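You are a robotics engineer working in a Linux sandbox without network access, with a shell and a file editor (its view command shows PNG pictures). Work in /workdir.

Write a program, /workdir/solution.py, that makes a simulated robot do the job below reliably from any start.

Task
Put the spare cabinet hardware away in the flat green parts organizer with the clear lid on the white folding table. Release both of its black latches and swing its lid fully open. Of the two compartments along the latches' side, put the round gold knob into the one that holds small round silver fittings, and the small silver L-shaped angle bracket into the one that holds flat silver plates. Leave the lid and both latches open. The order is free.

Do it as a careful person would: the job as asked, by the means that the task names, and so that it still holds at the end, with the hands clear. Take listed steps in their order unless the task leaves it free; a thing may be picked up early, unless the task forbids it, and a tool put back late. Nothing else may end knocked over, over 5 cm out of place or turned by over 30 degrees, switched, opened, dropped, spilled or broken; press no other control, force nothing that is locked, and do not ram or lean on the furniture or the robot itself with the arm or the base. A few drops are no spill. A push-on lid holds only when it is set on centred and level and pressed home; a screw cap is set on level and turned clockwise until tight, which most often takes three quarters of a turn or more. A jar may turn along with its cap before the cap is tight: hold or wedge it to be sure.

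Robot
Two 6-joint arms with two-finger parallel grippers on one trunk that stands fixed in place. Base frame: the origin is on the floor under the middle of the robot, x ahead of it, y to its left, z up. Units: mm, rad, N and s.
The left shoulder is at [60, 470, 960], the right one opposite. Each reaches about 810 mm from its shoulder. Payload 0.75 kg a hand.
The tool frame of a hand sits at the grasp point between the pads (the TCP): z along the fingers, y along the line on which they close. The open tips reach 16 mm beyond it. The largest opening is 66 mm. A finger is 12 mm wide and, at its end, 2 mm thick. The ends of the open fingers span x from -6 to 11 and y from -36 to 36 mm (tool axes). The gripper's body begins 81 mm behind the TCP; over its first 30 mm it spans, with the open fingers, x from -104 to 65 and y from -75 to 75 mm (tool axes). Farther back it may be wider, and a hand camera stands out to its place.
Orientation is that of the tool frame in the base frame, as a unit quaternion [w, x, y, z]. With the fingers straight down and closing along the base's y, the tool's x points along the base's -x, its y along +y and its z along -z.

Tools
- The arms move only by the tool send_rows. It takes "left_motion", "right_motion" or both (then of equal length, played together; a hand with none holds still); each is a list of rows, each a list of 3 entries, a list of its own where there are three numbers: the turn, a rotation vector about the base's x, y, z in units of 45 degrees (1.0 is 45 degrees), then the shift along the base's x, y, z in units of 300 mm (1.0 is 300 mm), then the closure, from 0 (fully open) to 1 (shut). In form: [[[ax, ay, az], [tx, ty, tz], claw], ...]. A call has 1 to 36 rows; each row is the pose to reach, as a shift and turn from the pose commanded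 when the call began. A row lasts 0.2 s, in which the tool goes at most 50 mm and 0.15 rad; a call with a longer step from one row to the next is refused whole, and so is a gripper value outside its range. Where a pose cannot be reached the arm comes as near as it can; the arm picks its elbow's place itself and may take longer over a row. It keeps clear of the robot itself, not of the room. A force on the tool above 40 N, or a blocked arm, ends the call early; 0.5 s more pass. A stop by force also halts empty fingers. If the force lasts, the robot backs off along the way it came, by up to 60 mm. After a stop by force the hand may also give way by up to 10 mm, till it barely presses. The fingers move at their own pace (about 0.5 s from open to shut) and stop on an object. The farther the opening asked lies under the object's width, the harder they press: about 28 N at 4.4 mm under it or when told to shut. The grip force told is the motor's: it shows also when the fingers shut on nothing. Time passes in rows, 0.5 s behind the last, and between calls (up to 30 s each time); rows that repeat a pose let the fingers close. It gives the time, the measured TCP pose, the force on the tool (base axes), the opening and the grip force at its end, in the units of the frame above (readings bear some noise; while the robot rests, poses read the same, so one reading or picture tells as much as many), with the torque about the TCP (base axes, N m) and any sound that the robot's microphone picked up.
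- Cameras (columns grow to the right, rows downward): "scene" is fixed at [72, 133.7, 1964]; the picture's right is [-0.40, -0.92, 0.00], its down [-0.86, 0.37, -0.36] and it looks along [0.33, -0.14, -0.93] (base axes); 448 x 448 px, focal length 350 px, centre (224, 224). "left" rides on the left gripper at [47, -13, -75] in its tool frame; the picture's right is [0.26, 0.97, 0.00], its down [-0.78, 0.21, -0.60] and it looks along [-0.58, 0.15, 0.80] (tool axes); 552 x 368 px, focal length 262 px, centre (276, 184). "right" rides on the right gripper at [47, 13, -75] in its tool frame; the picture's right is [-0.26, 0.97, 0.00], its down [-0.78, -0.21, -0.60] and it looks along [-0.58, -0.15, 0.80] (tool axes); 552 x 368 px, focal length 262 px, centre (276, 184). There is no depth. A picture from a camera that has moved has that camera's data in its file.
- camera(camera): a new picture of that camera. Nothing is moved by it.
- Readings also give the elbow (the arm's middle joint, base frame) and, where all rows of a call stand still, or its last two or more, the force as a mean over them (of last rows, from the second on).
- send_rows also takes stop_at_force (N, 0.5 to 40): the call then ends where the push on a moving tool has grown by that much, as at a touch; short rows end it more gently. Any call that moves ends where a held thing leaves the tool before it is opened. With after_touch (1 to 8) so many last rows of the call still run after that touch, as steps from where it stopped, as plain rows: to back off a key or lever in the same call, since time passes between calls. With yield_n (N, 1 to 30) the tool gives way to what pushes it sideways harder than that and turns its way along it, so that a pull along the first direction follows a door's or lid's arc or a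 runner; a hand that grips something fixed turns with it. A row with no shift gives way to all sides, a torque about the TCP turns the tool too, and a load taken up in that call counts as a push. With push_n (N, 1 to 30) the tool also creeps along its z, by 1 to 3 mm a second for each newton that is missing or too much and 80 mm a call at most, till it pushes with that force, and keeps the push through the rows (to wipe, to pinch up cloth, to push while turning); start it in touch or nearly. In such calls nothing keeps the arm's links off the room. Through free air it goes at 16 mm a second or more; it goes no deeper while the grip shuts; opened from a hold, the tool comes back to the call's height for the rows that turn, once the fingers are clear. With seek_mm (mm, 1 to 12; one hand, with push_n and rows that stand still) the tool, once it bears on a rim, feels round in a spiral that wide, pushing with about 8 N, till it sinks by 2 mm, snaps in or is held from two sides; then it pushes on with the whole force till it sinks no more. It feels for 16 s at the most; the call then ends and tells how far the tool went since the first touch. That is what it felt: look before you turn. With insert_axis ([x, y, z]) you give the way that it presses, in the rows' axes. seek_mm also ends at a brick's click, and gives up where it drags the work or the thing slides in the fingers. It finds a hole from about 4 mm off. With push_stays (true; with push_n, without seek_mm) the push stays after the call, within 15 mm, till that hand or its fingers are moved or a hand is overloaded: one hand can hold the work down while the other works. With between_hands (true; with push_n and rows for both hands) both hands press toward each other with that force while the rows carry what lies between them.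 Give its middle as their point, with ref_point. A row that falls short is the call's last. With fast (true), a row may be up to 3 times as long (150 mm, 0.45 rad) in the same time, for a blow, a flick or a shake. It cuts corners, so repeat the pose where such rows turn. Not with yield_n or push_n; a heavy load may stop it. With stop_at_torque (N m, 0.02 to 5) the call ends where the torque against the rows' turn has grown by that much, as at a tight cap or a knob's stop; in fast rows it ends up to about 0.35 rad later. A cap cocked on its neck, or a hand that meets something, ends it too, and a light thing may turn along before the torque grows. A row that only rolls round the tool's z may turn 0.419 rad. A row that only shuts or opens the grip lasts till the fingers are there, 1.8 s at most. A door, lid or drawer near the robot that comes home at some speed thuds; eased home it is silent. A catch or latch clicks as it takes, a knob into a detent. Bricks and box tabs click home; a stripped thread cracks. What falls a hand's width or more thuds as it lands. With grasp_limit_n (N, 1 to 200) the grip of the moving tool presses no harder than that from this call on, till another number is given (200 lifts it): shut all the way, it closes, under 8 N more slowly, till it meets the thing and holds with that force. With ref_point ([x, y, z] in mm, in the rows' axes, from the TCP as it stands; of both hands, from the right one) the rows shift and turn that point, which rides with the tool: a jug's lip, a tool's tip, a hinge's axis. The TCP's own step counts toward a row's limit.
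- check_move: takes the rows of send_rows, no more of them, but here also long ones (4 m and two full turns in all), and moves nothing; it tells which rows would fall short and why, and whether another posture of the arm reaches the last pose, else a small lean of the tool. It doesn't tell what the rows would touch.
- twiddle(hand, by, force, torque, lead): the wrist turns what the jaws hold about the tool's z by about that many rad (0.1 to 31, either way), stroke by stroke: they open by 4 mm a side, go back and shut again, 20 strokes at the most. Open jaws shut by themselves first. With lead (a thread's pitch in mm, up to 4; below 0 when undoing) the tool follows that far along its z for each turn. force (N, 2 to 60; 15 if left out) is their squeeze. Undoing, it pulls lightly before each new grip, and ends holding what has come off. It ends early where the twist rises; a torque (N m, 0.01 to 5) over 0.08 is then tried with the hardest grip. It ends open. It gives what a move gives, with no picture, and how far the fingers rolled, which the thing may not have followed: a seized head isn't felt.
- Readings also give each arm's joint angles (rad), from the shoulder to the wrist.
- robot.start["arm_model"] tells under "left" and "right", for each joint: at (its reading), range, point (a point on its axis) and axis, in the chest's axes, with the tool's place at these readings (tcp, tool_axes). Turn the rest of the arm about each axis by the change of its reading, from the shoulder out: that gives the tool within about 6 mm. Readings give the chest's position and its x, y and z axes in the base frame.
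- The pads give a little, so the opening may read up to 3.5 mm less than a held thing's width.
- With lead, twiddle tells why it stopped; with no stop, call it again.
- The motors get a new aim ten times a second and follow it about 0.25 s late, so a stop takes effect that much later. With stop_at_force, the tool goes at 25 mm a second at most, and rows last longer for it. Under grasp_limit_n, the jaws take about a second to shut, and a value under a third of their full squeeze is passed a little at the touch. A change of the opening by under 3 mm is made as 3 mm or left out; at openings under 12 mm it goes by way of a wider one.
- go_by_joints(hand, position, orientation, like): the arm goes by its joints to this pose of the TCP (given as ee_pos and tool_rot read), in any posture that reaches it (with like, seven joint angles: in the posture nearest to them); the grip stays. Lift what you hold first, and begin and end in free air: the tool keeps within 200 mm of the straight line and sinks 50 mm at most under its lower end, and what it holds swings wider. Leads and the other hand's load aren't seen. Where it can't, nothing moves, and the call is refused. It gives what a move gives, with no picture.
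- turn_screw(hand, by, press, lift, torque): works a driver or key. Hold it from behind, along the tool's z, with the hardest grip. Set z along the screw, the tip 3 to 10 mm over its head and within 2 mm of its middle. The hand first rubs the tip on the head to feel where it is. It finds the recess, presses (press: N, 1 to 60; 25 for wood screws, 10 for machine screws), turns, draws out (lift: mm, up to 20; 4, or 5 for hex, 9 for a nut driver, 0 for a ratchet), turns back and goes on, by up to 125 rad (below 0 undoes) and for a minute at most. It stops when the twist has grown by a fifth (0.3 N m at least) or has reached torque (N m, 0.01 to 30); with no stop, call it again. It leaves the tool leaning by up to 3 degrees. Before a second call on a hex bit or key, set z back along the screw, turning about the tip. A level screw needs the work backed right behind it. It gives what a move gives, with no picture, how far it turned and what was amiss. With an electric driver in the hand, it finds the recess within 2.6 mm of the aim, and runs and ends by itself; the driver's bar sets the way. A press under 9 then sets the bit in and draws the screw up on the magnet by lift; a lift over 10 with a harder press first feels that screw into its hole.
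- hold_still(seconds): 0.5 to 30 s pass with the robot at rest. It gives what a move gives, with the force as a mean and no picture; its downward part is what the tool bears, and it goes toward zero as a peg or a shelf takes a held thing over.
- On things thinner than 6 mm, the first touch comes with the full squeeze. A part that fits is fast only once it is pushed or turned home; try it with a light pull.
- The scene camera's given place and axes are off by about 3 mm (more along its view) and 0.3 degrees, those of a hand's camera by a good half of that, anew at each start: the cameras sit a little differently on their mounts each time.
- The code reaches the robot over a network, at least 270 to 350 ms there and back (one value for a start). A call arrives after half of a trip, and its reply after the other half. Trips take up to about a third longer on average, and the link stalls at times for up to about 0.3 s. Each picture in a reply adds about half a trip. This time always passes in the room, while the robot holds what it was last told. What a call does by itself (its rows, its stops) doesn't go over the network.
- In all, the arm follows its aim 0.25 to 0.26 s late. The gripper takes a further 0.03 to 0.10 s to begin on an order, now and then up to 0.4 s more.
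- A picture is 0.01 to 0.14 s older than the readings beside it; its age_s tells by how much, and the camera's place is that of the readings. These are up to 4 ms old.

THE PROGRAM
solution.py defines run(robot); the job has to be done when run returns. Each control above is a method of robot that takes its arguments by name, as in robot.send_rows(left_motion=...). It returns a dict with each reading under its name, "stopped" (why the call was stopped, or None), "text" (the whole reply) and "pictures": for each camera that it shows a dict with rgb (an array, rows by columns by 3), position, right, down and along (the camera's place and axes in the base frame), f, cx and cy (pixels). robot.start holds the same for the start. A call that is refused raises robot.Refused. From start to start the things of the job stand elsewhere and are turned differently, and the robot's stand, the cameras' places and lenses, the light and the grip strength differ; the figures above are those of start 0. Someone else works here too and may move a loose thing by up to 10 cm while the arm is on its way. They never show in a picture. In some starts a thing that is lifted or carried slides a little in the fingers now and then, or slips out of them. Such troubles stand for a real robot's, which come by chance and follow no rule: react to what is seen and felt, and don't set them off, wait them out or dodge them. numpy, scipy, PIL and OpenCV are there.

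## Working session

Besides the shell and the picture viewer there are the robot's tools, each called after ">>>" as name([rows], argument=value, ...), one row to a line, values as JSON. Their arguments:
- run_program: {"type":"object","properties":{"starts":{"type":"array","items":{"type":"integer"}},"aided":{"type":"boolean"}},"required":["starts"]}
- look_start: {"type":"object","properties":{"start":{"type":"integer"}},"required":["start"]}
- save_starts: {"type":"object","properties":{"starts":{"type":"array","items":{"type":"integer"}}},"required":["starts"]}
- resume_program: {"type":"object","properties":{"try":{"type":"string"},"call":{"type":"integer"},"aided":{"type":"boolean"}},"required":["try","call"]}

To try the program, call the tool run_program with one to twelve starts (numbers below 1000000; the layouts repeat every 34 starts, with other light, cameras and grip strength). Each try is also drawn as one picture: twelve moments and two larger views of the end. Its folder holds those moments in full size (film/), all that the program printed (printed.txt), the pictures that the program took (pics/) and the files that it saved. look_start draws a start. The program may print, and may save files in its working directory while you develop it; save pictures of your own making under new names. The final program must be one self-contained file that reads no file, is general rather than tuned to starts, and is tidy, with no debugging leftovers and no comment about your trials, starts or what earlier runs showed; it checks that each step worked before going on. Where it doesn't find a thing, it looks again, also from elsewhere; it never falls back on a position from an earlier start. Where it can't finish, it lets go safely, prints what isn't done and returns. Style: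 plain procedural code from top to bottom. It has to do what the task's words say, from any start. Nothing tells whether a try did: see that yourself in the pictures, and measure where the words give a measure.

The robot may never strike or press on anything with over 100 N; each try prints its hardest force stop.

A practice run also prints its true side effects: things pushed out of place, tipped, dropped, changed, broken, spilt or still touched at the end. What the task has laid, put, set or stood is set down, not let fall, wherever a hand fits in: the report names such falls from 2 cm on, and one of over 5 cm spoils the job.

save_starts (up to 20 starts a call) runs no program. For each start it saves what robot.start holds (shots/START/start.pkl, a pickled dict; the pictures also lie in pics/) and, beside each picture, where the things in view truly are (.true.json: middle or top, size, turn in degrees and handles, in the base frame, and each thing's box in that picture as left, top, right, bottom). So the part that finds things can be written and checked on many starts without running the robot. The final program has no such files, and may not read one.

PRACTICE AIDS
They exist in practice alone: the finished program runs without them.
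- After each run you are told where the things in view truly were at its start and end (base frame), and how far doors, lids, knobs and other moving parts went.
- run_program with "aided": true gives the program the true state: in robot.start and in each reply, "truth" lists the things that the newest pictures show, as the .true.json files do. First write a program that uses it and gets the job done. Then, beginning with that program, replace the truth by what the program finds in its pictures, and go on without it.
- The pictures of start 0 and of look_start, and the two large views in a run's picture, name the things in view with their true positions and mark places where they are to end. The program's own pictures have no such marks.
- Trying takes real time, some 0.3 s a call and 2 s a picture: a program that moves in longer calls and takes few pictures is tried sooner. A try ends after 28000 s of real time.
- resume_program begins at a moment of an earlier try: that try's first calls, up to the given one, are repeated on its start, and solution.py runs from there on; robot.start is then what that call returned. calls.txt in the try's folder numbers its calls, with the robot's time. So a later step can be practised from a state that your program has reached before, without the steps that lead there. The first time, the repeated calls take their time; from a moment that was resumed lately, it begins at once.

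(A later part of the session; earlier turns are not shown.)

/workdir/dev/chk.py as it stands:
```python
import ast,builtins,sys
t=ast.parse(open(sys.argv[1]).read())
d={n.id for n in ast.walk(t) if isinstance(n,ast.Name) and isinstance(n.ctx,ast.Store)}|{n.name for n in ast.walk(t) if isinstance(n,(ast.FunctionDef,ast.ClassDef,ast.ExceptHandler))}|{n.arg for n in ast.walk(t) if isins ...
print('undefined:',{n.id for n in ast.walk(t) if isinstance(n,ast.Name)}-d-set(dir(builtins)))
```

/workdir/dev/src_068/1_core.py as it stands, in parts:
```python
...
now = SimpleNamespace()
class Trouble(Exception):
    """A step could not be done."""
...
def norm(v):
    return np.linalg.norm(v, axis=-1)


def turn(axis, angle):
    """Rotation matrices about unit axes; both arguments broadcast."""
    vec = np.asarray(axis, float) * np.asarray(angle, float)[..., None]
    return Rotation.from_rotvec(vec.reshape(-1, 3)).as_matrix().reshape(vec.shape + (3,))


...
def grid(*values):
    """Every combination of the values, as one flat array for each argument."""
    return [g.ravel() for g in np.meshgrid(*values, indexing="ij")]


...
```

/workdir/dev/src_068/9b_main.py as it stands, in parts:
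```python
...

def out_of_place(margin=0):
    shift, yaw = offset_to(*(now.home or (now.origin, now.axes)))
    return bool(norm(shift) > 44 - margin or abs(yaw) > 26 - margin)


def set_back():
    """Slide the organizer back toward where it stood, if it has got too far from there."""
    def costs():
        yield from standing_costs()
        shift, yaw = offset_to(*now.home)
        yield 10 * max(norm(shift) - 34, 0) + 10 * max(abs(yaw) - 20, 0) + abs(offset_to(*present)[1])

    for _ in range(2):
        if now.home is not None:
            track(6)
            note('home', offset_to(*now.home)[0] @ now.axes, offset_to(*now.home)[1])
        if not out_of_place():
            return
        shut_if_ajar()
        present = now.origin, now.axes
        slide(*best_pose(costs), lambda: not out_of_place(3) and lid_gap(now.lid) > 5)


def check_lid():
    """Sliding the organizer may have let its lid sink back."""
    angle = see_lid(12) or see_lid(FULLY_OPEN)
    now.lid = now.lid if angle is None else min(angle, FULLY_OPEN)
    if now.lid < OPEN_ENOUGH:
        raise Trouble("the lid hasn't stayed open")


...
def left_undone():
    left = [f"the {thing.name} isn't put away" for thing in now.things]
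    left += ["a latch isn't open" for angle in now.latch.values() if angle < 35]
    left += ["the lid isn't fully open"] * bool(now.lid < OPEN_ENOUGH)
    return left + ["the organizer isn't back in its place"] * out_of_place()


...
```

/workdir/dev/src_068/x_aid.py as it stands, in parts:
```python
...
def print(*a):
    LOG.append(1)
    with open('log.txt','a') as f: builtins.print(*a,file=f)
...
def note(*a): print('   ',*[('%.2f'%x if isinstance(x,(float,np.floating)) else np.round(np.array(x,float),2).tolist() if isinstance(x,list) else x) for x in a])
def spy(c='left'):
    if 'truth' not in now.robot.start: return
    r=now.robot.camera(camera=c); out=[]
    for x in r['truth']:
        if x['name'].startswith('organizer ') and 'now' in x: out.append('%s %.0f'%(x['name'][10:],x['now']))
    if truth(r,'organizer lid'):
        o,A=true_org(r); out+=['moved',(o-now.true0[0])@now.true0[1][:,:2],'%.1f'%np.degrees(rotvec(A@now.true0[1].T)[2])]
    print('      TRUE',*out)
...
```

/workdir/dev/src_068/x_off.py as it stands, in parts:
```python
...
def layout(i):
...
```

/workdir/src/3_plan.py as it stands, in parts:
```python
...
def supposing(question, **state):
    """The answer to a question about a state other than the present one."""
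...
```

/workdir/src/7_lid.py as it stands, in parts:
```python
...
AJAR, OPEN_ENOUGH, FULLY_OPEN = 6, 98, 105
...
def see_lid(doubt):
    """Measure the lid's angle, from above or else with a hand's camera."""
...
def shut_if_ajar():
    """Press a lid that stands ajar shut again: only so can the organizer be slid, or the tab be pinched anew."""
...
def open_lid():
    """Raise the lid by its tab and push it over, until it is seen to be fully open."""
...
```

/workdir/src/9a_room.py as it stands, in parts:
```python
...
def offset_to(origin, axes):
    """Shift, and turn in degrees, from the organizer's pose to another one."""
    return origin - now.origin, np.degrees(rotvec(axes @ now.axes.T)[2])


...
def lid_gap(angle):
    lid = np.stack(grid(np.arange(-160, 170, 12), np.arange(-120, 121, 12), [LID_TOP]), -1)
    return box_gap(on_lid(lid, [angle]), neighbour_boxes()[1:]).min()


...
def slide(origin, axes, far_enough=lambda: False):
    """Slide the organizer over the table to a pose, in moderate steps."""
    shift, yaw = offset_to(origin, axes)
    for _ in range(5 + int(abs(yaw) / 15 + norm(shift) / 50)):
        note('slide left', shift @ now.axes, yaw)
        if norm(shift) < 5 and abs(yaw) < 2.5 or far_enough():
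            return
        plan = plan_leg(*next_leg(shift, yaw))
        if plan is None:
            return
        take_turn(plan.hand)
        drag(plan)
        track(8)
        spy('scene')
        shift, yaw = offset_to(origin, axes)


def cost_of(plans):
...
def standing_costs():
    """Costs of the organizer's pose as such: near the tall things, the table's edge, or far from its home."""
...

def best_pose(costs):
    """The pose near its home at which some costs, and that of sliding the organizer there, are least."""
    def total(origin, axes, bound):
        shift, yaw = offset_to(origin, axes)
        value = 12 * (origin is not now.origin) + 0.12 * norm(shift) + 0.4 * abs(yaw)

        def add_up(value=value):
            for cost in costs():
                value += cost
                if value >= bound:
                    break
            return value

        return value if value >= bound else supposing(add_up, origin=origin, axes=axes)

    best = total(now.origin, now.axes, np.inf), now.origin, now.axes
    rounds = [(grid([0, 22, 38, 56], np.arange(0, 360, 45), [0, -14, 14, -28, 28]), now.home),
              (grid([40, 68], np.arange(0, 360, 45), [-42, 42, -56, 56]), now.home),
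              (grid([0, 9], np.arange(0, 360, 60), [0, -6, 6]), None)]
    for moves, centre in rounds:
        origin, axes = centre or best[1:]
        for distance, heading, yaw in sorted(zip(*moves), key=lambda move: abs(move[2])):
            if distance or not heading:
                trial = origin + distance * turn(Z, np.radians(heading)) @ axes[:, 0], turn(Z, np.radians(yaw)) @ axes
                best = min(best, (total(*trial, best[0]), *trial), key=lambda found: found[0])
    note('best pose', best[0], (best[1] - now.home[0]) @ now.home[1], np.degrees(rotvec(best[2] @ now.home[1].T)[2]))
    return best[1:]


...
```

```bash
cd /workdir; python - <<'E'
def sub(f,a,b):
    s=open(f).read(); assert s.count(a)==1,(f,a,s.count(a)); open(f,'w').write(s.replace(a,b))
sub('src/9a_room.py','''    """Slide the organizer over the table to a pose, in moderate steps."""
    shift, yaw = offset_to(origin, axes)
    for _ in range(5 + int(abs(yaw) / 15 + norm(shift) / 50)):
        note('slide left', shift @ now.axes, yaw)
        if norm(shift) < 5 and abs(yaw) < 2.5 or far_enough():
            return
''','''    """Slide the organizer over the table to a pose, in moderate steps, for as long as it follows."""
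    (shift, yaw), stalls = offset_to(origin, axes), 0
    for _ in range(5 + int(abs(yaw) / 15 + norm(shift) / 50)):
        note('slide left', shift @ now.axes, yaw)
        if norm(shift) < 5 and abs(yaw) < 2.5 or far_enough() or stalls > 1:
            return
''')
sub('src/9a_room.py','''        spy('scene')
        shift, yaw = offset_to(origin, axes)
''','''        spy('scene')
        before, (shift, yaw) = (shift, yaw), offset_to(origin, axes)
        stalls += norm(shift - before[0]) < 3.5 and abs(yaw - before[1]) < 1.5
''')
sub('src/9a_room.py','''def best_pose(costs):
    """The pose near its home at which some costs, and that of sliding the organizer there, are least."""
    def total(origin, axes, bound):
        shift, yaw = offset_to(origin, axes)
        value = 12 * (origin is not now.origin) + 0.12 * norm(shift) + 0.4 * abs(yaw)
''','''def best_pose(costs, per_degree=0.4):
    """The pose near its home at which some costs, and that of sliding the organizer there, are least."""
    def total(origin, axes, bound):
        shift, yaw = offset_to(origin, axes)
        value = 12 * (origin is not now.origin) + 0.12 * norm(shift) + per_degree * abs(yaw)
''')
sub('src/9a_room.py','''              (grid([0, 9], np.arange(0, 360, 60), [0, -6, 6]), None)]''','''              (grid([12], np.arange(0, 360, 45), [0]), best[1:]),
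              (grid([0, 9], np.arange(0, 360, 60), [0, -6, 6]), None)]''')
sub('src/9b_main.py','''    return bool(norm(shift) > 44 - margin or abs(yaw) > 26 - margin)
''','''    return bool(norm(shift) > 50 - margin or abs(yaw) > 30 - 0.7 * margin)
''')
sub('src/9b_main.py','''def out_of_place(margin=0):''','''def out_of_place(margin):''')
sub('src/9b_main.py','''    """Slide the organizer back toward where it stood, if it has got too far from there."""''','''    """Slide the organizer back if it has got too far from its home; each new try counts less on turning it."""''')
sub('src/9b_main.py',''' + 10 * max(abs(yaw) - 20, 0) + abs(offset_to(*present)[1])

    for _ in range(2):''',''' + 10 * max(abs(yaw) - 20, 0)

    for per_degree in (1.4, 4, 8):''')
sub('src/9b_main.py','''        if not out_of_place():
            return
        shut_if_ajar()
        present = now.origin, now.axes
        slide(*best_pose(costs), lambda: not out_of_place(3) and lid_gap(now.lid) > 5)
''','''        if not out_of_place(6):
            return
        shut_if_ajar()
        slide(*best_pose(costs, per_degree), lambda: not out_of_place(9) and lid_gap(now.lid) > 5)
''')
sub('src/9b_main.py','''* out_of_place()''','''* out_of_place(2)''')
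sub('src/9b_main.py','''    """Sliding the organizer may have let its lid sink back."""
    angle = see_lid(12) or see_lid(FULLY_OPEN)
    now.lid = now.lid if angle is None else min(angle, FULLY_OPEN)
    if now.lid < OPEN_ENOUGH:
        raise Trouble("the lid hasn't stayed open")
''','''    """The lid may have sunk back since it was opened; then it is pushed over again."""
    before, angle = now.lid, see_lid(12) or see_lid(FULLY_OPEN)
    now.lid = before if angle is None else min(angle, FULLY_OPEN)
    if now.lid < OPEN_ENOUGH:
        raise Trouble("the lid hasn't stayed open")
    if now.lid < min(before - 2, FULLY_OPEN - 3.5):
        open_lid()
''')
E
cat > dev/p31.py <<'E'
exec(open('/workdir/dev/all.py').read())
layout(3); home=now.origin,now.axes; now.home=home
now.lid=104; now.latch={-1:60,1:60}
def costs():
    yield from standing_costs()
    shift, yaw = offset_to(*now.home)
    yield 10 * max(norm(shift) - 34, 0) + 10 * max(abs(yaw) - 20, 0)
for p in ([33.7,27.6,17.5],[28.6,39.1,19.3],[-3.3,45.8,19.3],[-8.8,15.8,54.7],[-6,58,29.5]):
  now.origin=home[0]+home[1]@[*p[:2],0]; now.axes=turn(Z,np.radians(p[2]))@home[1]
  print(p,lid_gap(105))
  for w in (1.4,4,8):
    o,a=best_pose(costs,w); print('       gap',supposing(lambda:lid_gap(105),origin=o,axes=a))
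E
OMP_NUM_THREADS=1 python dev/p31.py
```

```text
[33.7, 27.6, 17.5] 16.83870282494263
    best pose 29.38 [15.6 30.1  0. ] 11.50
       gap 17.959555341999845
    best pose 32.58 [15.6 30.1  0. ] 17.50
       gap 10.373943366648199
    best pose 32.58 [15.6 30.1  0. ] 17.50
       gap 10.373943366648199
[28.6, 39.1, 19.3] 22.39309774090104
    best pose 33.16 [20.1 23.4  0. ] 6.00
       gap 24.349031095689284
    best pose 51.46 [14.9 25.3  0. ] 13.30
       gap 11.059554755206065
    best pose 61.66 [23.4 28.3  0. ] 19.30
       gap 10.766053658594025
[-3.3, 45.8, 19.3] 12.898404234040775
    best pose 32.61 [-4.5 29.8  0. ] 6.00
       gap 27.990871789194095
    best pose 52.43 [ 7.5 28.6  0. ] 13.30
       gap 10.334873348374124
    best pose 60.96 [ 0.7 34.5  0. ] 19.30
       gap 5.308953353453582
[-8.8, 15.8, 54.7] 4.4885176400964255
    best pose 81.13 [-11.1  23.4   0. ] 6.00
       gap 22.516017813393532
    best pose 191.55 [18.1 24.7  0. ] 14.00
       gap 11.140422050544537
    best pose 338.81 [18.1 24.7  0. ] 20.00
       gap 4.710503983610273
[-6, 58, 29.5] 16.263046354197733
    best pose 48.36 [-4.5 29.8  0. ] 6.00
       gap 27.990871789194095
    best pose 92.29 [18.1 24.7  0. ] 14.00
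       gap 11.140422050544537
    best pose 138.74 [18.1 24.7  0. ] 20.00
       gap 4.710503983610273
```

```bash
cd /workdir; ./mk e22; python dev/chk.py solution.py | tail -3
```

```text
undefined: set()
```

>>> run_program(starts=[4083,4080,4081,4082,4084,4085,4086,4087,4088,4089,4090,4092], aided=true)

```text
start 4083: the program ran to its end; ended at 828 s after 410 calls; force stops 1, the hardest at 51 N; side effects: none; picture: runs/070_start4083/film.png
truly, at the start (base frame, mm): organizer left latch middle [600.0, -196.0, 957.0], turned to 0.0 degrees (shut 0.0, open 60.0); organizer right latch middle [518.0, -96.0, 957.0], turned to 0.0 degrees (shut 0.0, open 60.0); organizer lid middle [437.0, -246.0, 970.0], turned to -0.0 degrees (shut 0.0, open 105.0); brass cabinet knob middle [444.0, 15.0, 893.0], turned -28.0 degrees; organizer's front right compartment top [458.0, -155.0, 884.0], turned 131.0 degrees; angle bracket middle [345.0, 3.0, 900.0], turned -180.0 degrees; impact driver middle [430.0, -500.0, 1018.0], turned 10.0 degrees; impact driver chuck middle [509.0, -486.0, 1071.0], turned to 0.0 degrees (shut 0.0, open 360.0); impact driver battery middle [435.0, -499.0, 908.0], turned 10.0 degrees; door damper middle [390.0, -364.0, 891.0], turned 131.0 degrees; plinth clip pack middle [450.0, 390.0, 896.0], turned 0.0 degrees; impact driver battery release catch middle [494.0, -489.0, 908.0], turned to -0.0 degrees (shut 0.0, open 14.0); green parts cup middle [370.0, 260.0, 935.0], turned -90.0 degrees; fluted dowel middle [330.0, -291.0, 889.0], turned 134.0 degrees; door damper middle [439.0, -324.0, 891.0], turned 133.0 degrees; fluted dowel middle [301.0, -254.0, 889.0], turned 127.0 degrees
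truly, at the end (base frame, mm): organizer left latch middle [566.0, -82.0, 941.0], turned to 60.0 degrees (shut 0.0, open 60.0); organizer right latch middle [453.0, -17.0, 941.0], turned to 60.0 degrees (shut 0.0, open 60.0); organizer lid middle [308.0, -398.0, 1106.0], turned to 104.5 degrees (shut 0.0, open 105.0); brass cabinet knob middle [416.0, -118.0, 897.0], turned 42.0 degrees; organizer's front right compartment top [404.0, -117.0, 884.0], turned 152.0 degrees; angle bracket middle [500.0, -173.0, 907.0], turned -4.0 degrees; organizer's front left compartment top [503.0, -174.0, 884.0], turned 152.0 degrees; impact driver middle [430.0, -500.0, 1018.0], turned 10.0 degrees; impact driver chuck middle [509.0, -486.0, 1071.0], turned to 0.0 degrees (shut 0.0, open 360.0); twist drill bit middle [350.0, -670.0, 884.0], turned -90.0 degrees; impact driver battery middle [435.0, -499.0, 908.0], turned 10.0 degrees; impact driver battery release catch middle [494.0, -489.0, 908.0], turned to -0.0 degrees (shut 0.0, open 14.0); lid middle [600.0, -690.0, 1120.0], turned -90.0 degrees; door damper middle [417.0, -335.0, 891.0], turned 152.0 degrees; plinth clip pack middle [450.0, 390.0, 896.0], turned 0.0 degrees; fluted dowel middle [333.0, -283.0, 889.0], turned 153.0 degrees
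truly, parts that move: organizer left latch turns from 0 (shut) to 60 (open) degrees: 0 at the start, 0 to 60 on the way, 60 at the end; organizer right latch turns from 0 (shut) to 60 (open) degrees: 0 at the start, 0 to 60 on the way, 60 at the end; organizer lid turns from 0 (shut) to 105 (open) degrees: -0 at the start, -0 to 105 on the way, 104.5 at the end; impact driver chuck turns from 0 (shut) to 360 (open) degrees: 0 at the start, 0 to 0 on the way, 0 at the end; impact driver battery release catch turns from 0 (shut) to 14 (open) degrees: -0 at the start, -0 to -0 on the way, -0 at the end
cpu 156 t 821

start 4080: the program ran to its end; ended at 559 s after 305 calls; force stops 0; side effects: none; picture: runs/070_start4080/film.png
truly, at the start (base frame, mm): organizer left latch middle [516.0, 66.0, 957.0], turned to 0.0 degrees (shut 0.0, open 60.0); organizer right latch middle [386.0, 71.0, 957.0], turned to 0.0 degrees (shut 0.0, open 60.0); organizer lid middle [445.0, -89.0, 970.0], turned to -0.0 degrees (shut 0.0, open 105.0); brass cabinet knob middle [444.0, 148.0, 893.0], turned 87.0 degrees; angle bracket middle [509.0, 147.0, 900.0], turned -115.0 degrees; organizer's front left compartment top [505.0, -17.0, 884.0], turned 180.0 degrees; impact driver middle [480.0, -350.0, 1018.0], turned 10.0 degrees; green parts cup middle [420.0, 410.0, 935.0], turned -90.0 degrees; cam fitting middle [405.0, 425.0, 890.0], turned -95.0 degrees; twist drill bit middle [400.0, -520.0, 884.0], turned -90.0 degrees; cam fitting middle [404.0, 396.0, 890.0], turned -88.0 degrees; cam fitting middle [435.0, 425.0, 890.0], turned -93.0 degrees; impact driver chuck middle [559.0, -336.0, 1071.0], turned to 0.0 degrees (shut 0.0, open 360.0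); cam fitting middle [436.0, 394.0, 890.0], turned -93.0 degrees; carpenter pencil middle [417.0, 330.0, 883.0], turned 0.0 degrees; impact driver battery middle [485.0, -349.0, 908.0], turned 10.0 degrees
truly, at the end (base frame, mm): organizer left latch middle [467.0, 128.0, 941.0], turned to 60.0 degrees (shut 0.0, open 60.0); organizer right latch middle [337.0, 116.0, 941.0], turned to 60.0 degrees (shut 0.0, open 60.0); organizer lid middle [439.0, -276.0, 1107.0], turned to 103.5 degrees (shut 0.0, open 105.0); brass cabinet knob middle [357.0, 10.0, 897.0], turned 94.0 degrees; organizer's front right compartment top [356.0, 6.0, 884.0], turned -173.0 degrees; angle bracket middle [459.0, 20.0, 906.0], turned -143.0 degrees; organizer's front left compartment top [469.0, 17.0, 884.0], turned -173.0 degrees; twist drill bit middle [400.0, -520.0, 884.0], turned -90.0 degrees; green parts cup middle [420.0, 410.0, 935.0], turned -90.0 degrees; impact driver middle [480.0, -350.0, 1018.0], turned 10.0 degrees; cam fitting middle [405.0, 425.0, 890.0], turned -95.0 degrees; cam fitting middle [404.0, 396.0, 890.0], turned -88.0 degrees; cam fitting middle [436.0, 394.0, 890.0], turned -93.0 degrees; impact driver chuck middle [559.0, -336.0, 1071.0], turned to 0.0 degrees (shut 0.0, open 360.0); carpenter pencil middle [418.0, 330.0, 883.0], turned 0.0 degrees; lid middle [650.0, -540.0, 1120.0], turned -90.0 degrees
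truly, parts that move: organizer left latch turns from 0 (shut) to 60 (open) degrees: 0 at the start, 0 to 60 on the way, 60 at the end; organizer right latch turns from 0 (shut) to 60 (open) degrees: 0 at the start, 0 to 60 on the way, 60 at the end; organizer lid turns from 0 (shut) to 105 (open) degrees: -0 at the start, -0 to 103.5 on the way, 103.5 at the end; impact driver chuck turns from 0 (shut) to 360 (open) degrees: 0 at the start, 0 to 0 on the way, 0 at the end; impact driver battery release catch turns from 0 (shut) to 14 (open) degrees: -0 at the start, -0 to -0 on the way, -0 at the end; open hinge carton front flap turns from 0 (shut) to 120 (open) degrees: 62 at the start, 61.3 to 62 on the way, 61.3 at the end; impact driver direction switch slides from 0 (shut) to 7 (open) mm: 0 at the start, 0 to 0 on the way, 0 at the end; impact driver trigger slides from 0 (shut) to 8 (open) mm: -0 at the start, -0 to -0 on the way, -0 at the end
cpu 117 t 553

start 4081: the program ran to its end; ended at 649 s after 347 calls; force stops 1, the hardest at 45 N; side effects: none; picture: runs/070_start4081/film.png
truly, at the start (base frame, mm): organizer left latch middle [467.0, 89.0, 957.0], turned to 0.0 degrees (shut 0.0, open 60.0); organizer right latch middle [337.0, 79.0, 957.0], turned to 0.0 degrees (shut 0.0, open 60.0); organizer lid middle [414.0, -73.0, 970.0], turned to -0.0 degrees (shut 0.0, open 105.0); brass cabinet knob middle [405.0, 222.0, 893.0], turned 88.0 degrees; angle bracket middle [339.0, 206.0, 900.0], turned -102.0 degrees; green parts cup middle [370.0, 460.0, 935.0], turned -90.0 degrees; impact driver middle [430.0, -300.0, 1018.0], turned 10.0 degrees; cam fitting middle [355.0, 475.0, 890.0], turned -95.0 degrees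; cam fitting middle [354.0, 446.0, 890.0], turned -88.0 degrees; twist drill bit middle [350.0, -470.0, 884.0], turned -90.0 degrees; cam fitting middle [385.0, 475.0, 890.0], turned -93.0 degrees; cam fitting middle [386.0, 444.0, 890.0], turned -93.0 degrees; impact driver chuck middle [509.0, -286.0, 1071.0], turned to 0.0 degrees (shut 0.0, open 360.0); carpenter pencil middle [367.0, 380.0, 883.0], turned 0.0 degrees; lid middle [600.0, -490.0, 1120.0], turned -90.0 degrees; plinth clip pack middle [450.0, 590.0, 896.0], turned 0.0 degrees
truly, at the end (base frame, mm): organizer left latch middle [446.0, 141.0, 941.0], turned to 60.0 degrees (shut 0.0, open 60.0); organizer right latch middle [317.0, 123.0, 941.0], turned to 60.0 degrees (shut 0.0, open 60.0); organizer lid middle [437.0, -266.0, 1106.0], turned to 104.3 degrees (shut 0.0, open 105.0); brass cabinet knob middle [333.0, 16.0, 898.0], turned -157.0 degrees; organizer's front right compartment top [341.0, 13.0, 884.0], turned -170.0 degrees; angle bracket middle [457.0, 32.0, 907.0], turned 0.0 degrees; organizer's front left compartment top [453.0, 29.0, 884.0], turned -170.0 degrees; twist drill bit middle [350.0, -470.0, 884.0], turned -90.0 degrees; impact driver middle [430.0, -300.0, 1018.0], turned 10.0 degrees; lid middle [600.0, -490.0, 1120.0], turned -90.0 degrees; carpenter pencil middle [368.0, 380.0, 883.0], turned 0.0 degrees; impact driver chuck middle [509.0, -286.0, 1071.0], turned to 0.0 degrees (shut 0.0, open 360.0); water bottle middle [600.0, -490.0, 1001.0], turned -90.0 degrees; impact driver battery middle [435.0, -299.0, 908.0], turned 10.0 degrees; cup hinge middle [400.0, 300.0, 888.0], turned -30.0 degrees
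truly, parts that move: organizer left latch turns from 0 (shut) to 60 (open) degrees: 0 at the start, 0 to 60 on the way, 60 at the end; organizer right latch turns from 0 (shut) to 60 (open) degrees: 0 at the start, 0 to 60 on the way, 60 at the end; organizer lid turns from 0 (shut) to 105 (open) degrees: -0 at the start, -0 to 105 on the way, 104.3 at the end; impact driver chuck turns from 0 (shut) to 360 (open) degrees: 0 at the start, 0 to 0 on the way, 0 at the end; impact driver battery release catch turns from 0 (shut) to 14 (open) degrees: -0 at the start, -0 to -0 on the way, -0 at the end; open hinge carton front flap turns from 0 (shut) to 120 (open) degrees: 61.5 at the start, 61.2 to 61.5 on the way, 61.2 at the end; open hinge carton right flap turns from 0 (shut) to 120 (open) degrees: 92 at the start, 92 to 92.1 on the way, 92.1 at the end; blue drill direction switch slides from 0 (shut) to 7 (open) mm: 0 at the start, 0 to 0 on the way, 0 at the end
cpu 152 t 644

start 4082: the program ran to its end; ended at 622 s after 327 calls; force stops 0; side effects: none; picture: runs/070_start4082/film.png
truly, at the start (base frame, mm): organizer left latch middle [550.0, -3.0, 957.0], turned to 0.0 degrees (shut 0.0, open 60.0); organizer right latch middle [421.0, 12.0, 957.0], turned to 0.0 degrees (shut 0.0, open 60.0); organizer lid middle [467.0, -152.0, 970.0], turned to -0.0 degrees (shut 0.0, open 105.0); brass cabinet knob middle [387.0, 104.0, 893.0], turned -83.0 degrees; organizer's front right compartment top [419.0, -72.0, 884.0], turned 175.0 degrees; angle bracket middle [303.0, 110.0, 900.0], turned 112.0 degrees; impact driver middle [380.0, -400.0, 1018.0], turned 10.0 degrees; impact driver chuck middle [459.0, -386.0, 1071.0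], turned to 0.0 degrees (shut 0.0, open 360.0); green parts cup middle [320.0, 360.0, 935.0], turned -90.0 degrees; impact driver battery middle [385.0, -399.0, 908.0], turned 10.0 degrees; lid middle [550.0, -590.0, 1120.0], turned -90.0 degrees; plinth clip pack middle [400.0, 490.0, 896.0], turned 0.0 degrees; cam fitting middle [305.0, 375.0, 890.0], turned -95.0 degrees; cam fitting middle [335.0, 375.0, 890.0], turned -93.0 degrees; twist drill bit middle [300.0, -570.0, 884.0], turned -90.0 degrees; cam fitting middle [304.0, 346.0, 890.0], turned -88.0 degrees
truly, at the end (base frame, mm): organizer left latch middle [539.0, 62.0, 941.0], turned to 60.0 degrees (shut 0.0, open 60.0); organizer right latch middle [409.0, 63.0, 941.0], turned to 60.0 degrees (shut 0.0, open 60.0); organizer lid middle [470.0, -341.0, 1105.0], turned to 104.6 degrees (shut 0.0, open 105.0); brass cabinet knob middle [416.0, -47.0, 897.0], turned -136.0 degrees; organizer's front right compartment top [416.0, -49.0, 884.0], turned -179.0 degrees; angle bracket middle [531.0, -51.0, 906.0], turned 76.0 degrees; organizer's front left compartment top [530.0, -50.0, 884.0], turned -179.0 degrees; impact driver direction switch middle [402.0, -419.0, 1039.0], slid to 0.0 (shut 0.0, open 7.0); impact driver middle [391.0, -414.0, 1018.0], turned -8.0 degrees; impact driver chuck middle [471.0, -425.0, 1071.0], turned to -0.0 degrees (shut 0.0, open 360.0); twist drill bit middle [300.0, -570.0, 884.0], turned -90.0 degrees; green parts cup middle [320.0, 360.0, 935.0], turned -90.0 degrees; impact driver battery middle [396.0, -415.0, 908.0], turned -8.0 degrees; cam fitting middle [305.0, 375.0, 890.0], turned -95.0 degrees; water bottle middle [550.0, -590.0, 1001.0], turned -90.0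 degrees; cam fitting middle [335.0, 375.0, 890.0], turned -93.0 degrees
truly, parts that move: organizer left latch turns from 0 (shut) to 60 (open) degrees: 0 at the start, 0 to 60 on the way, 60 at the end; organizer right latch turns from 0 (shut) to 60 (open) degrees: 0 at the start, 0 to 60 on the way, 60 at the end; organizer lid turns from 0 (shut) to 105 (open) degrees: -0 at the start, -0 to 104.6 on the way, 104.6 at the end; impact driver chuck turns from 0 (shut) to 360 (open) degrees: 0 at the start, 0 to 0 on the way, -0 at the end; impact driver battery release catch turns from 0 (shut) to 14 (open) degrees: -0 at the start, -0 to -0 on the way, -0 at the end; blue drill chuck turns from 0 (shut) to 360 (open) degrees: -0 at the start, -0 to -0 on the way, -0 at the end; impact driver direction switch slides from 0 (shut) to 7 (open) mm: 0 at the start, 0 to 0 on the way, 0 at the end
cpu 115 t 615

start 4084: the program ran to its end; ended at 721 s after 365 calls; force stops 0; side effects: none; picture: runs/070_start4084/film.png
truly, at the start (base frame, mm): organizer left latch middle [362.0, -49.0, 957.0], turned to 0.0 degrees (shut 0.0, open 60.0); organizer right latch middle [484.0, -93.0, 957.0], turned to 0.0 degrees (shut 0.0, open 60.0); organizer lid middle [476.0, 77.0, 970.0], turned to -0.0 degrees (shut 0.0, open 105.0); brass cabinet knob middle [393.0, 317.0, 893.0], turned 60.0 degrees; organizer's front right compartment top [505.0, -12.0, 884.0], turned -18.0 degrees; angle bracket middle [340.0, 320.0, 900.0], turned -90.0 degrees; green parts cup middle [370.0, 560.0, 935.0], turned -90.0 degrees; carpenter pencil middle [367.0, 480.0, 883.0], turned 0.0 degrees; cam fitting middle [354.0, 546.0, 890.0], turned -88.0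 degrees; cam fitting middle [386.0, 544.0, 890.0], turned -93.0 degrees; cam fitting middle [355.0, 575.0, 890.0], turned -95.0 degrees; twist drill bit middle [350.0, -370.0, 884.0], turned -90.0 degrees; cup hinge middle [400.0, 400.0, 888.0], turned -30.0 degrees; cam fitting middle [385.0, 575.0, 890.0], turned -93.0 degrees; lid middle [600.0, -390.0, 1120.0], turned -90.0 degrees; impact driver middle [430.0, -200.0, 1018.0], turned 10.0 degrees
truly, at the end (base frame, mm): organizer left latch middle [335.0, -30.0, 941.0], turned to 60.0 degrees (shut 0.0, open 60.0); organizer right latch middle [451.0, -88.0, 941.0], turned to 60.0 degrees (shut 0.0, open 60.0); organizer lid middle [576.0, 301.0, 1105.0], turned to 104.9 degrees (shut 0.0, open 105.0); brass cabinet knob middle [496.0, 11.0, 897.0], turned 35.0 degrees; organizer's front right compartment top [494.0, 14.0, 884.0], turned -25.0 degrees; angle bracket middle [391.0, 65.0, 907.0], turned -133.0 degrees; organizer's front left compartment top [393.0, 66.0, 884.0], turned -25.0 degrees; green parts cup middle [370.0, 560.0, 935.0], turned -90.0 degrees; cam fitting middle [355.0, 575.0, 890.0], turned -95.0 degrees; cam fitting middle [354.0, 546.0, 890.0], turned -88.0 degrees; cam fitting middle [385.0, 575.0, 890.0], turned -93.0 degrees; cam fitting middle [386.0, 544.0, 890.0], turned -93.0 degrees; carpenter pencil middle [368.0, 480.0, 883.0], turned 0.0 degrees; cup hinge middle [400.0, 400.0, 888.0], turned -30.0 degrees; twist drill bit middle [350.0, -370.0, 884.0], turned -90.0 degrees; hinge pack middle [560.0, 475.0, 919.0], turned 9.0 degrees
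truly, parts that move: organizer left latch turns from 0 (shut) to 60 (open) degrees: 0 at the start, 0 to 60 on the way, 60 at the end; organizer right latch turns from 0 (shut) to 60 (open) degrees: 0 at the start, 0 to 60 on the way, 60 at the end; organizer lid turns from 0 (shut) to 105 (open) degrees: -0 at the start, -0 to 105 on the way, 104.9 at the end; impact driver chuck turns from 0 (shut) to 360 (open) degrees: 0 at the start, 0 to 0 on the way, 0 at the end; impact driver trigger slides from 0 (shut) to 8 (open) mm: -0 at the start, -0 to -0 on the way, -0 at the end; impact driver direction switch slides from 0 (shut) to 7 (open) mm: 0 at the start, 0 to 0 on the way, 0 at the end; impact driver battery release catch turns from 0 (shut) to 14 (open) degrees: -0 at the start, -0 to -0 on the way, -0 at the end; open hinge carton front flap turns from 0 (shut) to 120 (open) degrees: 61.3 at the start, 61 to 61.3 on the way, 61 at the end
Setback: the lid doesn't open.
cpu 142 t 719

start 4085: the program ran to its end; ended at 643 s after 379 calls; force stops 0; side effects: none; picture: runs/070_start4085/film.png
truly, at the start (base frame, mm): organizer left latch middle [538.0, 50.0, 957.0], turned to 0.0 degrees (shut 0.0, open 60.0); organizer right latch middle [409.0, 42.0, 957.0], turned to 0.0 degrees (shut 0.0, open 60.0); organizer lid middle [483.0, -111.0, 970.0], turned to -0.0 degrees (shut 0.0, open 105.0); brass cabinet knob middle [393.0, 126.0, 893.0], turned 7.0 degrees; organizer's front right compartment top [422.0, -41.0, 884.0], turned -175.0 degrees; angle bracket middle [324.0, 111.0, 900.0], turned -96.0 degrees; impact driver middle [430.0, -400.0, 1018.0], turned 10.0 degrees; impact driver trigger middle [463.0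, -394.0, 1025.0], slid to -0.0 (shut 0.0, open 8.0); impact driver chuck middle [509.0, -386.0, 1071.0], turned to 0.0 degrees (shut 0.0, open 360.0); green parts cup middle [370.0, 360.0, 935.0], turned -90.0 degrees; cam fitting middle [355.0, 375.0, 890.0], turned -95.0 degrees; impact driver battery middle [435.0, -399.0, 908.0], turned 10.0 degrees; twist drill bit middle [350.0, -570.0, 884.0], turned -90.0 degrees; cam fitting middle [385.0, 375.0, 890.0], turned -93.0 degrees; plinth clip pack middle [450.0, 490.0, 896.0], turned 0.0 degrees; cam fitting middle [354.0, 346.0, 890.0], turned -88.0 degrees
truly, at the end (base frame, mm): organizer left latch middle [523.0, 107.0, 941.0], turned to 60.0 degrees (shut 0.0, open 60.0); organizer right latch middle [393.0, 105.0, 941.0], turned to 60.0 degrees (shut 0.0, open 60.0); organizer lid middle [466.0, -298.0, 1105.0], turned to 105.0 degrees (shut 0.0, open 105.0); brass cabinet knob middle [400.0, -7.0, 897.0], turned 109.0 degrees; organizer's front right compartment top [403.0, -7.0, 884.0], turned -177.0 degrees; angle bracket middle [498.0, -26.0, 899.0], turned -149.0 degrees; organizer's front left compartment top [517.0, -5.0, 884.0], turned -177.0 degrees; impact driver middle [430.0, -400.0, 1018.0], turned 10.0 degrees; impact driver direction switch middle [441.0, -402.0, 1039.0], slid to 0.0 (shut 0.0, open 7.0); twist drill bit middle [350.0, -570.0, 884.0], turned -90.0 degrees; impact driver chuck middle [509.0, -386.0, 1071.0], turned to 0.0 degrees (shut 0.0, open 360.0); green parts cup middle [370.0, 360.0, 935.0], turned -90.0 degrees; impact driver battery middle [435.0, -399.0, 908.0], turned 10.0 degrees; water bottle middle [600.0, -590.0, 1001.0], turned -90.0 degrees; impact driver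 battery release catch middle [494.0, -389.0, 908.0], turned to -0.0 degrees (shut 0.0, open 14.0)
truly, parts that move: organizer left latch turns from 0 (shut) to 60 (open) degrees: 0 at the start, 0 to 60 on the way, 60 at the end; organizer right latch turns from 0 (shut) to 60 (open) degrees: 0 at the start, 0 to 60 on the way, 60 at the end; organizer lid turns from 0 (shut) to 105 (open) degrees: -0 at the start, -0 to 105 on the way, 105 at the end; impact driver trigger slides from 0 (shut) to 8 (open) mm: -0 at the start, -0 to -0 on the way, -0 at the end; impact driver chuck turns from 0 (shut) to 360 (open) degrees: 0 at the start, 0 to 0 on the way, 0 at the end; impact driver battery release catch turns from 0 (shut) to 14 (open) degrees: -0 at the start, -0 to -0 on the way, -0 at the end; impact driver direction switch slides from 0 (shut) to 7 (open) mm: 0 at the start, 0 to 0 on the way, 0 at the end; open hinge carton front flap turns from 0 (shut) to 120 (open) degrees: 61.9 at the start, 60.8 to 61.9 on the way, 60.8 at the end
cpu 208 t 638

start 4086: the program ran to its end; ended at 288 s after 205 calls; force stops 0; side effects: none; picture: runs/070_start4086/film.png
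truly, at the start (base frame, mm): organizer left latch middle [227.0, 199.0, 957.0], turned to 0.0 degrees (shut 0.0, open 60.0); organizer right latch middle [246.0, 70.0, 957.0], turned to 0.0 degrees (shut 0.0, open 60.0); organizer lid middle [392.0, 158.0, 970.0], turned to -0.0 degrees (shut 0.0, open 105.0); brass cabinet knob middle [357.0, 351.0, 893.0], turned -66.0 degrees; angle bracket middle [281.0, 337.0, 900.0], turned -54.0 degrees; organizer's front left compartment top [310.0, 203.0, 884.0], turned -80.0 degrees; green parts cup middle [320.0, 610.0, 935.0], turned -90.0 degrees; cup hinge middle [350.0, 450.0, 888.0], turned -30.0 degrees; carpenter pencil middle [317.0, 530.0, 883.0], turned 0.0 degrees; lid middle [550.0, -340.0, 1120.0], turned -90.0 degrees; cam fitting middle [305.0, 625.0, 890.0], turned -95.0 degrees; cam fitting middle [335.0, 625.0, 890.0], turned -93.0 degrees; twist drill bit middle [300.0, -320.0, 884.0], turned -90.0 degrees; hinge pack middle [510.0, 525.0, 919.0], turned 9.0 degrees; hinge pack middle [490.0, 502.0, 893.0], turned 1.0 degrees; water bottle middle [550.0, -340.0, 1001.0], turned -90.0 degrees
truly, at the end (base frame, mm): organizer left latch middle [227.0, 212.0, 941.0], turned to 59.9 degrees (shut 0.0, open 60.0); organizer right latch middle [240.0, 82.0, 941.0], turned to 60.0 degrees (shut 0.0, open 60.0); organizer lid middle [635.0, 188.0, 1105.0], turned to 105.0 degrees (shut 0.0, open 105.0); brass cabinet knob middle [353.0, 97.0, 897.0], turned -67.0 degrees; organizer's front right compartment top [350.0, 102.0, 884.0], turned -82.0 degrees; angle bracket middle [340.0, 213.0, 907.0], turned -135.0 degrees; organizer's front left compartment top [338.0, 215.0, 884.0], turned -82.0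 degrees; green parts cup middle [320.0, 610.0, 935.0], turned -90.0 degrees; carpenter pencil middle [317.0, 530.0, 883.0], turned 0.0 degrees; cup hinge middle [350.0, 450.0, 888.0], turned -30.0 degrees; plinth clip pack middle [400.0, 740.0, 896.0], turned 0.0 degrees; hinge pack middle [510.0, 525.0, 919.0], turned 9.0 degrees; hinge pack middle [490.0, 502.0, 893.0], turned 1.0 degrees; lid middle [550.0, -340.0, 1120.0], turned -90.0 degrees; twist drill bit middle [300.0, -320.0, 884.0], turned -90.0 degrees; hinge pack middle [520.0, 550.0, 893.0], turned 3.0 degrees
truly, parts that move: organizer left latch turns from 0 (shut) to 60 (open) degrees: 0 at the start, 0 to 60 on the way, 59.9 at the end; organizer right latch turns from 0 (shut) to 60 (open) degrees: 0 at the start, 0 to 60 on the way, 60 at the end; organizer lid turns from 0 (shut) to 105 (open) degrees: -0 at the start, -0 to 105 on the way, 105 at the end; impact driver chuck turns from 0 (shut) to 360 (open) degrees: 0 at the start, 0 to 0 on the way, 0 at the end; open hinge carton front flap turns from 0 (shut) to 120 (open) degrees: 61.7 at the start, 61.7 to 61.7 on the way, 61.7 at the end
cpu 30 t 283

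start 4087: the program ran to its end; ended at 573 s after 317 calls; force stops 0; side effects: none; picture: runs/070_start4087/film.png
truly, at the start (base frame, mm): organizer left latch middle [419.0, -166.0, 957.0], turned to 0.0 degrees (shut 0.0, open 60.0); organizer right latch middle [548.0, -179.0, 957.0], turned to 0.0 degrees (shut 0.0, open 60.0); organizer lid middle [500.0, -16.0, 970.0], turned to -0.0 degrees (shut 0.0, open 105.0); brass cabinet knob middle [458.0, 212.0, 893.0], turned -1.0 degrees; angle bracket middle [323.0, 211.0, 900.0], turned -96.0 degrees; organizer's front left compartment top [435.0, -84.0, 884.0], turned -4.0 degrees; green parts cup middle [370.0, 460.0, 935.0], turned -90.0 degrees; impact driver middle [430.0, -300.0, 1018.0], turned 10.0 degrees; cam fitting middle [355.0, 475.0, 890.0], turned -95.0 degrees; cam fitting middle [354.0, 446.0, 890.0], turned -88.0 degrees; twist drill bit middle [350.0, -470.0, 884.0], turned -90.0 degrees; cam fitting middle [385.0, 475.0, 890.0], turned -93.0 degrees; cam fitting middle [386.0, 444.0, 890.0], turned -93.0 degrees; impact driver chuck middle [509.0, -286.0, 1071.0], turned to 0.0 degrees (shut 0.0, open 360.0); carpenter pencil middle [367.0, 380.0, 883.0], turned 0.0 degrees; lid middle [600.0, -490.0, 1120.0], turned -90.0 degrees
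truly, at the end (base frame, mm): organizer left latch middle [351.0, -149.0, 941.0], turned to 60.0 degrees (shut 0.0, open 60.0); organizer right latch middle [474.0, -189.0, 941.0], turned to 60.0 degrees (shut 0.0, open 60.0); organizer lid middle [538.0, 215.0, 1105.0], turned to 105.0 degrees (shut 0.0, open 105.0); brass cabinet knob middle [514.0, -82.0, 897.0], turned -45.0 degrees; organizer's front right compartment top [501.0, -81.0, 884.0], turned -16.0 degrees; angle bracket middle [383.0, -52.0, 906.0], turned -138.0 degrees; organizer's front left compartment top [393.0, -46.0, 884.0], turned -16.0 degrees; green parts cup middle [370.0, 460.0, 935.0], turned -90.0 degrees; twist drill bit middle [350.0, -470.0, 884.0], turned -90.0 degrees; impact driver middle [430.0, -300.0, 1018.0], turned 10.0 degrees; carpenter pencil middle [367.0, 380.0, 883.0], turned 0.0 degrees; impact driver chuck middle [509.0, -286.0, 1071.0], turned to 0.0 degrees (shut 0.0, open 360.0); cup hinge middle [400.0, 300.0, 888.0], turned -30.0 degrees; impact driver battery middle [435.0, -299.0, 908.0], turned 10.0 degrees
truly, parts that move: organizer left latch turns from 0 (shut) to 60 (open) degrees: 0 at the start, 0 to 60 on the way, 60 at the end; organizer right latch turns from 0 (shut) to 60 (open) degrees: 0 at the start, 0 to 60 on the way, 60 at the end; organizer lid turns from 0 (shut) to 105 (open) degrees: -0 at the start, -0 to 105 on the way, 105 at the end; impact driver chuck turns from 0 (shut) to 360 (open) degrees: 0 at the start, 0 to 0 on the way, 0 at the end; impact driver battery release catch turns from 0 (shut) to 14 (open) degrees: -0 at the start, -0 to -0 on the way, -0 at the end; impact driver direction switch slides from 0 (shut) to 7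 (open) mm: 0 at the start, 0 to 0 on the way, 0 at the end; impact driver trigger slides from 0 (shut) to 8 (open) mm: -0 at the start, -0 to -0 on the way, -0 at the end
cpu 143 t 568

start 4088: the program ran to its end; ended at 339 s after 177 calls; force stops 0; side effects: hinge plate tipped; cam tipped; cam tipped; cam tipped; hinge plate on the floor; hinge plate on the floor; picture: runs/070_start4088/film.png
truly, at the start (base frame, mm): organizer left latch middle [402.0, -182.0, 957.0], turned to 0.0 degrees (shut 0.0, open 60.0); organizer right latch middle [529.0, -206.0, 957.0], turned to 0.0 degrees (shut 0.0, open 60.0); organizer lid middle [494.0, -39.0, 970.0], turned to -0.0 degrees (shut 0.0, open 105.0); brass cabinet knob middle [385.0, 214.0, 893.0], turned -7.0 degrees; organizer's front right compartment top [537.0, -122.0, 884.0], turned -9.0 degrees; angle bracket middle [331.0, 214.0, 900.0], turned -58.0 degrees; organizer's front left compartment top [425.0, -101.0, 884.0], turned -9.0 degrees; green parts cup middle [370.0, 460.0, 935.0], turned -90.0 degrees; impact driver middle [430.0, -300.0, 1018.0], turned 10.0 degrees; cam fitting middle [355.0, 475.0, 890.0], turned -95.0 degrees; cam fitting middle [354.0, 446.0, 890.0], turned -88.0 degrees; twist drill bit middle [350.0, -470.0, 884.0], turned -90.0 degrees; cam fitting middle [385.0, 475.0, 890.0], turned -93.0 degrees; cam fitting middle [386.0, 444.0, 890.0], turned -93.0 degrees; impact driver chuck middle [509.0, -286.0, 1071.0], turned to 0.0 degrees (shut 0.0, open 360.0); carpenter pencil middle [367.0, 380.0, 883.0], turned 0.0 degrees
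truly, at the end (base frame, mm): organizer lid middle [-107.0, -987.0, 148.0], turned to 19.5 degrees (shut 0.0, open 105.0); brass cabinet knob middle [343.0, 121.0, 893.0], turned -37.0 degrees; angle bracket middle [331.0, 214.0, 900.0], turned -58.0 degrees; green parts cup middle [370.0, 460.0, 935.0], turned -90.0 degrees; twist drill bit middle [349.0, -475.0, 884.0], turned -90.0 degrees; plinth clip pack middle [450.0, 590.0, 896.0], turned 0.0 degrees; lid middle [600.0, -490.0, 1120.0], turned -90.0 degrees; carpenter pencil middle [367.0, 380.0, 883.0], turned 0.0 degrees; water bottle middle [600.0, -490.0, 1001.0], turned -90.0 degrees; cup hinge middle [400.0, 300.0, 888.0], turned -30.0 degrees
truly, parts that move: organizer left latch turns from 0 (shut) to 60 (open) degrees: 0 at the start, 0 to 60 on the way, 4.3 at the end; organizer right latch turns from 0 (shut) to 60 (open) degrees: 0 at the start, 0 to 60 on the way, 59.8 at the end; organizer lid turns from 0 (shut) to 105 (open) degrees: -0 at the start, -0 to 27.9 on the way, 19.5 at the end; impact driver chuck turns from 0 (shut) to 360 (open) degrees: 0 at the start, 0 to 0 on the way, 0 at the end; impact driver battery release catch turns from 0 (shut) to 14 (open) degrees: -0 at the start, -0 to -0 on the way, -0 at the end; blue drill direction switch slides from 0 (shut) to 7 (open) mm: 0 at the start, 0 to 0 on the way, 0 at the end; impact driver direction switch slides from 0 (shut) to 7 (open) mm: 0 at the start, 0 to 0 on the way, 0 at the end; impact driver trigger slides from 0 (shut) to 8 (open) mm: -0 at the start, -0 to -0 on the way, -0 at the end
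Setback: the organizer isn't found.
Setback: the organizer isn't found.
Setback: the organizer isn't found.
Setback: the organizer isn't found.
Setback: the organizer isn't found.
Setback: the organizer isn't found.
Not done: the knob isn't put away.
Not done: the bracket isn't put away.
Not done: a latch isn't open.
Not done: the lid isn't fully open.
cpu 91 t 338

start 4089: the program ran to its end; ended at 579 s after 335 calls; force stops 0; side effects: none; picture: runs/070_start4089/film.png
truly, at the start (base frame, mm): organizer left latch middle [543.0, 87.0, 957.0], turned to 0.0 degrees (shut 0.0, open 60.0); organizer right latch middle [415.0, 70.0, 957.0], turned to 0.0 degrees (shut 0.0, open 60.0); organizer lid middle [500.0, -78.0, 970.0], turned to -0.0 degrees (shut 0.0, open 105.0); brass cabinet knob middle [473.0, 177.0, 893.0], turned -84.0 degrees; angle bracket middle [405.0, 159.0, 900.0], turned 152.0 degrees; organizer's front left compartment top [546.0, 3.0, 884.0], turned -171.0 degrees; impact driver middle [480.0, -350.0, 1018.0], turned 10.0 degrees; impact driver direction switch middle [491.0, -352.0, 1039.0], slid to 0.0 (shut 0.0, open 7.0); green parts cup middle [420.0, 410.0, 935.0], turned -90.0 degrees; impact driver trigger middle [513.0, -344.0, 1025.0], slid to -0.0 (shut 0.0, open 8.0); cam fitting middle [405.0, 425.0, 890.0], turned -95.0 degrees; twist drill bit middle [400.0, -520.0, 884.0], turned -90.0 degrees; cam fitting middle [404.0, 396.0, 890.0], turned -88.0 degrees; cam fitting middle [435.0, 425.0, 890.0], turned -93.0 degrees; impact driver chuck middle [559.0, -336.0, 1071.0], turned to 0.0 degrees (shut 0.0, open 360.0); cam fitting middle [436.0, 394.0, 890.0], turned -93.0 degrees
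truly, at the end (base frame, mm): organizer left latch middle [499.0, 140.0, 941.0], turned to 60.0 degrees (shut 0.0, open 60.0); organizer right latch middle [373.0, 108.0, 941.0], turned to 60.0 degrees (shut 0.0, open 60.0); organizer lid middle [535.0, -267.0, 1105.0], turned to 105.0 degrees (shut 0.0, open 105.0); brass cabinet knob middle [409.0, 4.0, 897.0], turned -147.0 degrees; organizer's front right compartment top [408.0, 2.0, 884.0], turned -164.0 degrees; angle bracket middle [505.0, 27.0, 907.0], turned -134.0 degrees; organizer's front left compartment top [519.0, 30.0, 884.0], turned -164.0 degrees; twist drill bit middle [400.0, -520.0, 884.0], turned -90.0 degrees; green parts cup middle [420.0, 410.0, 935.0], turned -90.0 degrees; impact driver middle [480.0, -350.0, 1018.0], turned 10.0 degrees; cam fitting middle [405.0, 425.0, 890.0], turned -95.0 degrees; cam fitting middle [404.0, 396.0, 890.0], turned -88.0 degrees; cam fitting middle [435.0, 425.0, 890.0], turned -93.0 degrees; cam fitting middle [436.0, 394.0, 890.0], turned -93.0 degrees; impact driver chuck middle [559.0, -336.0, 1071.0], turned to 0.0 degrees (shut 0.0, open 360.0); lid middle [650.0, -540.0, 1120.0], turned -90.0 degrees
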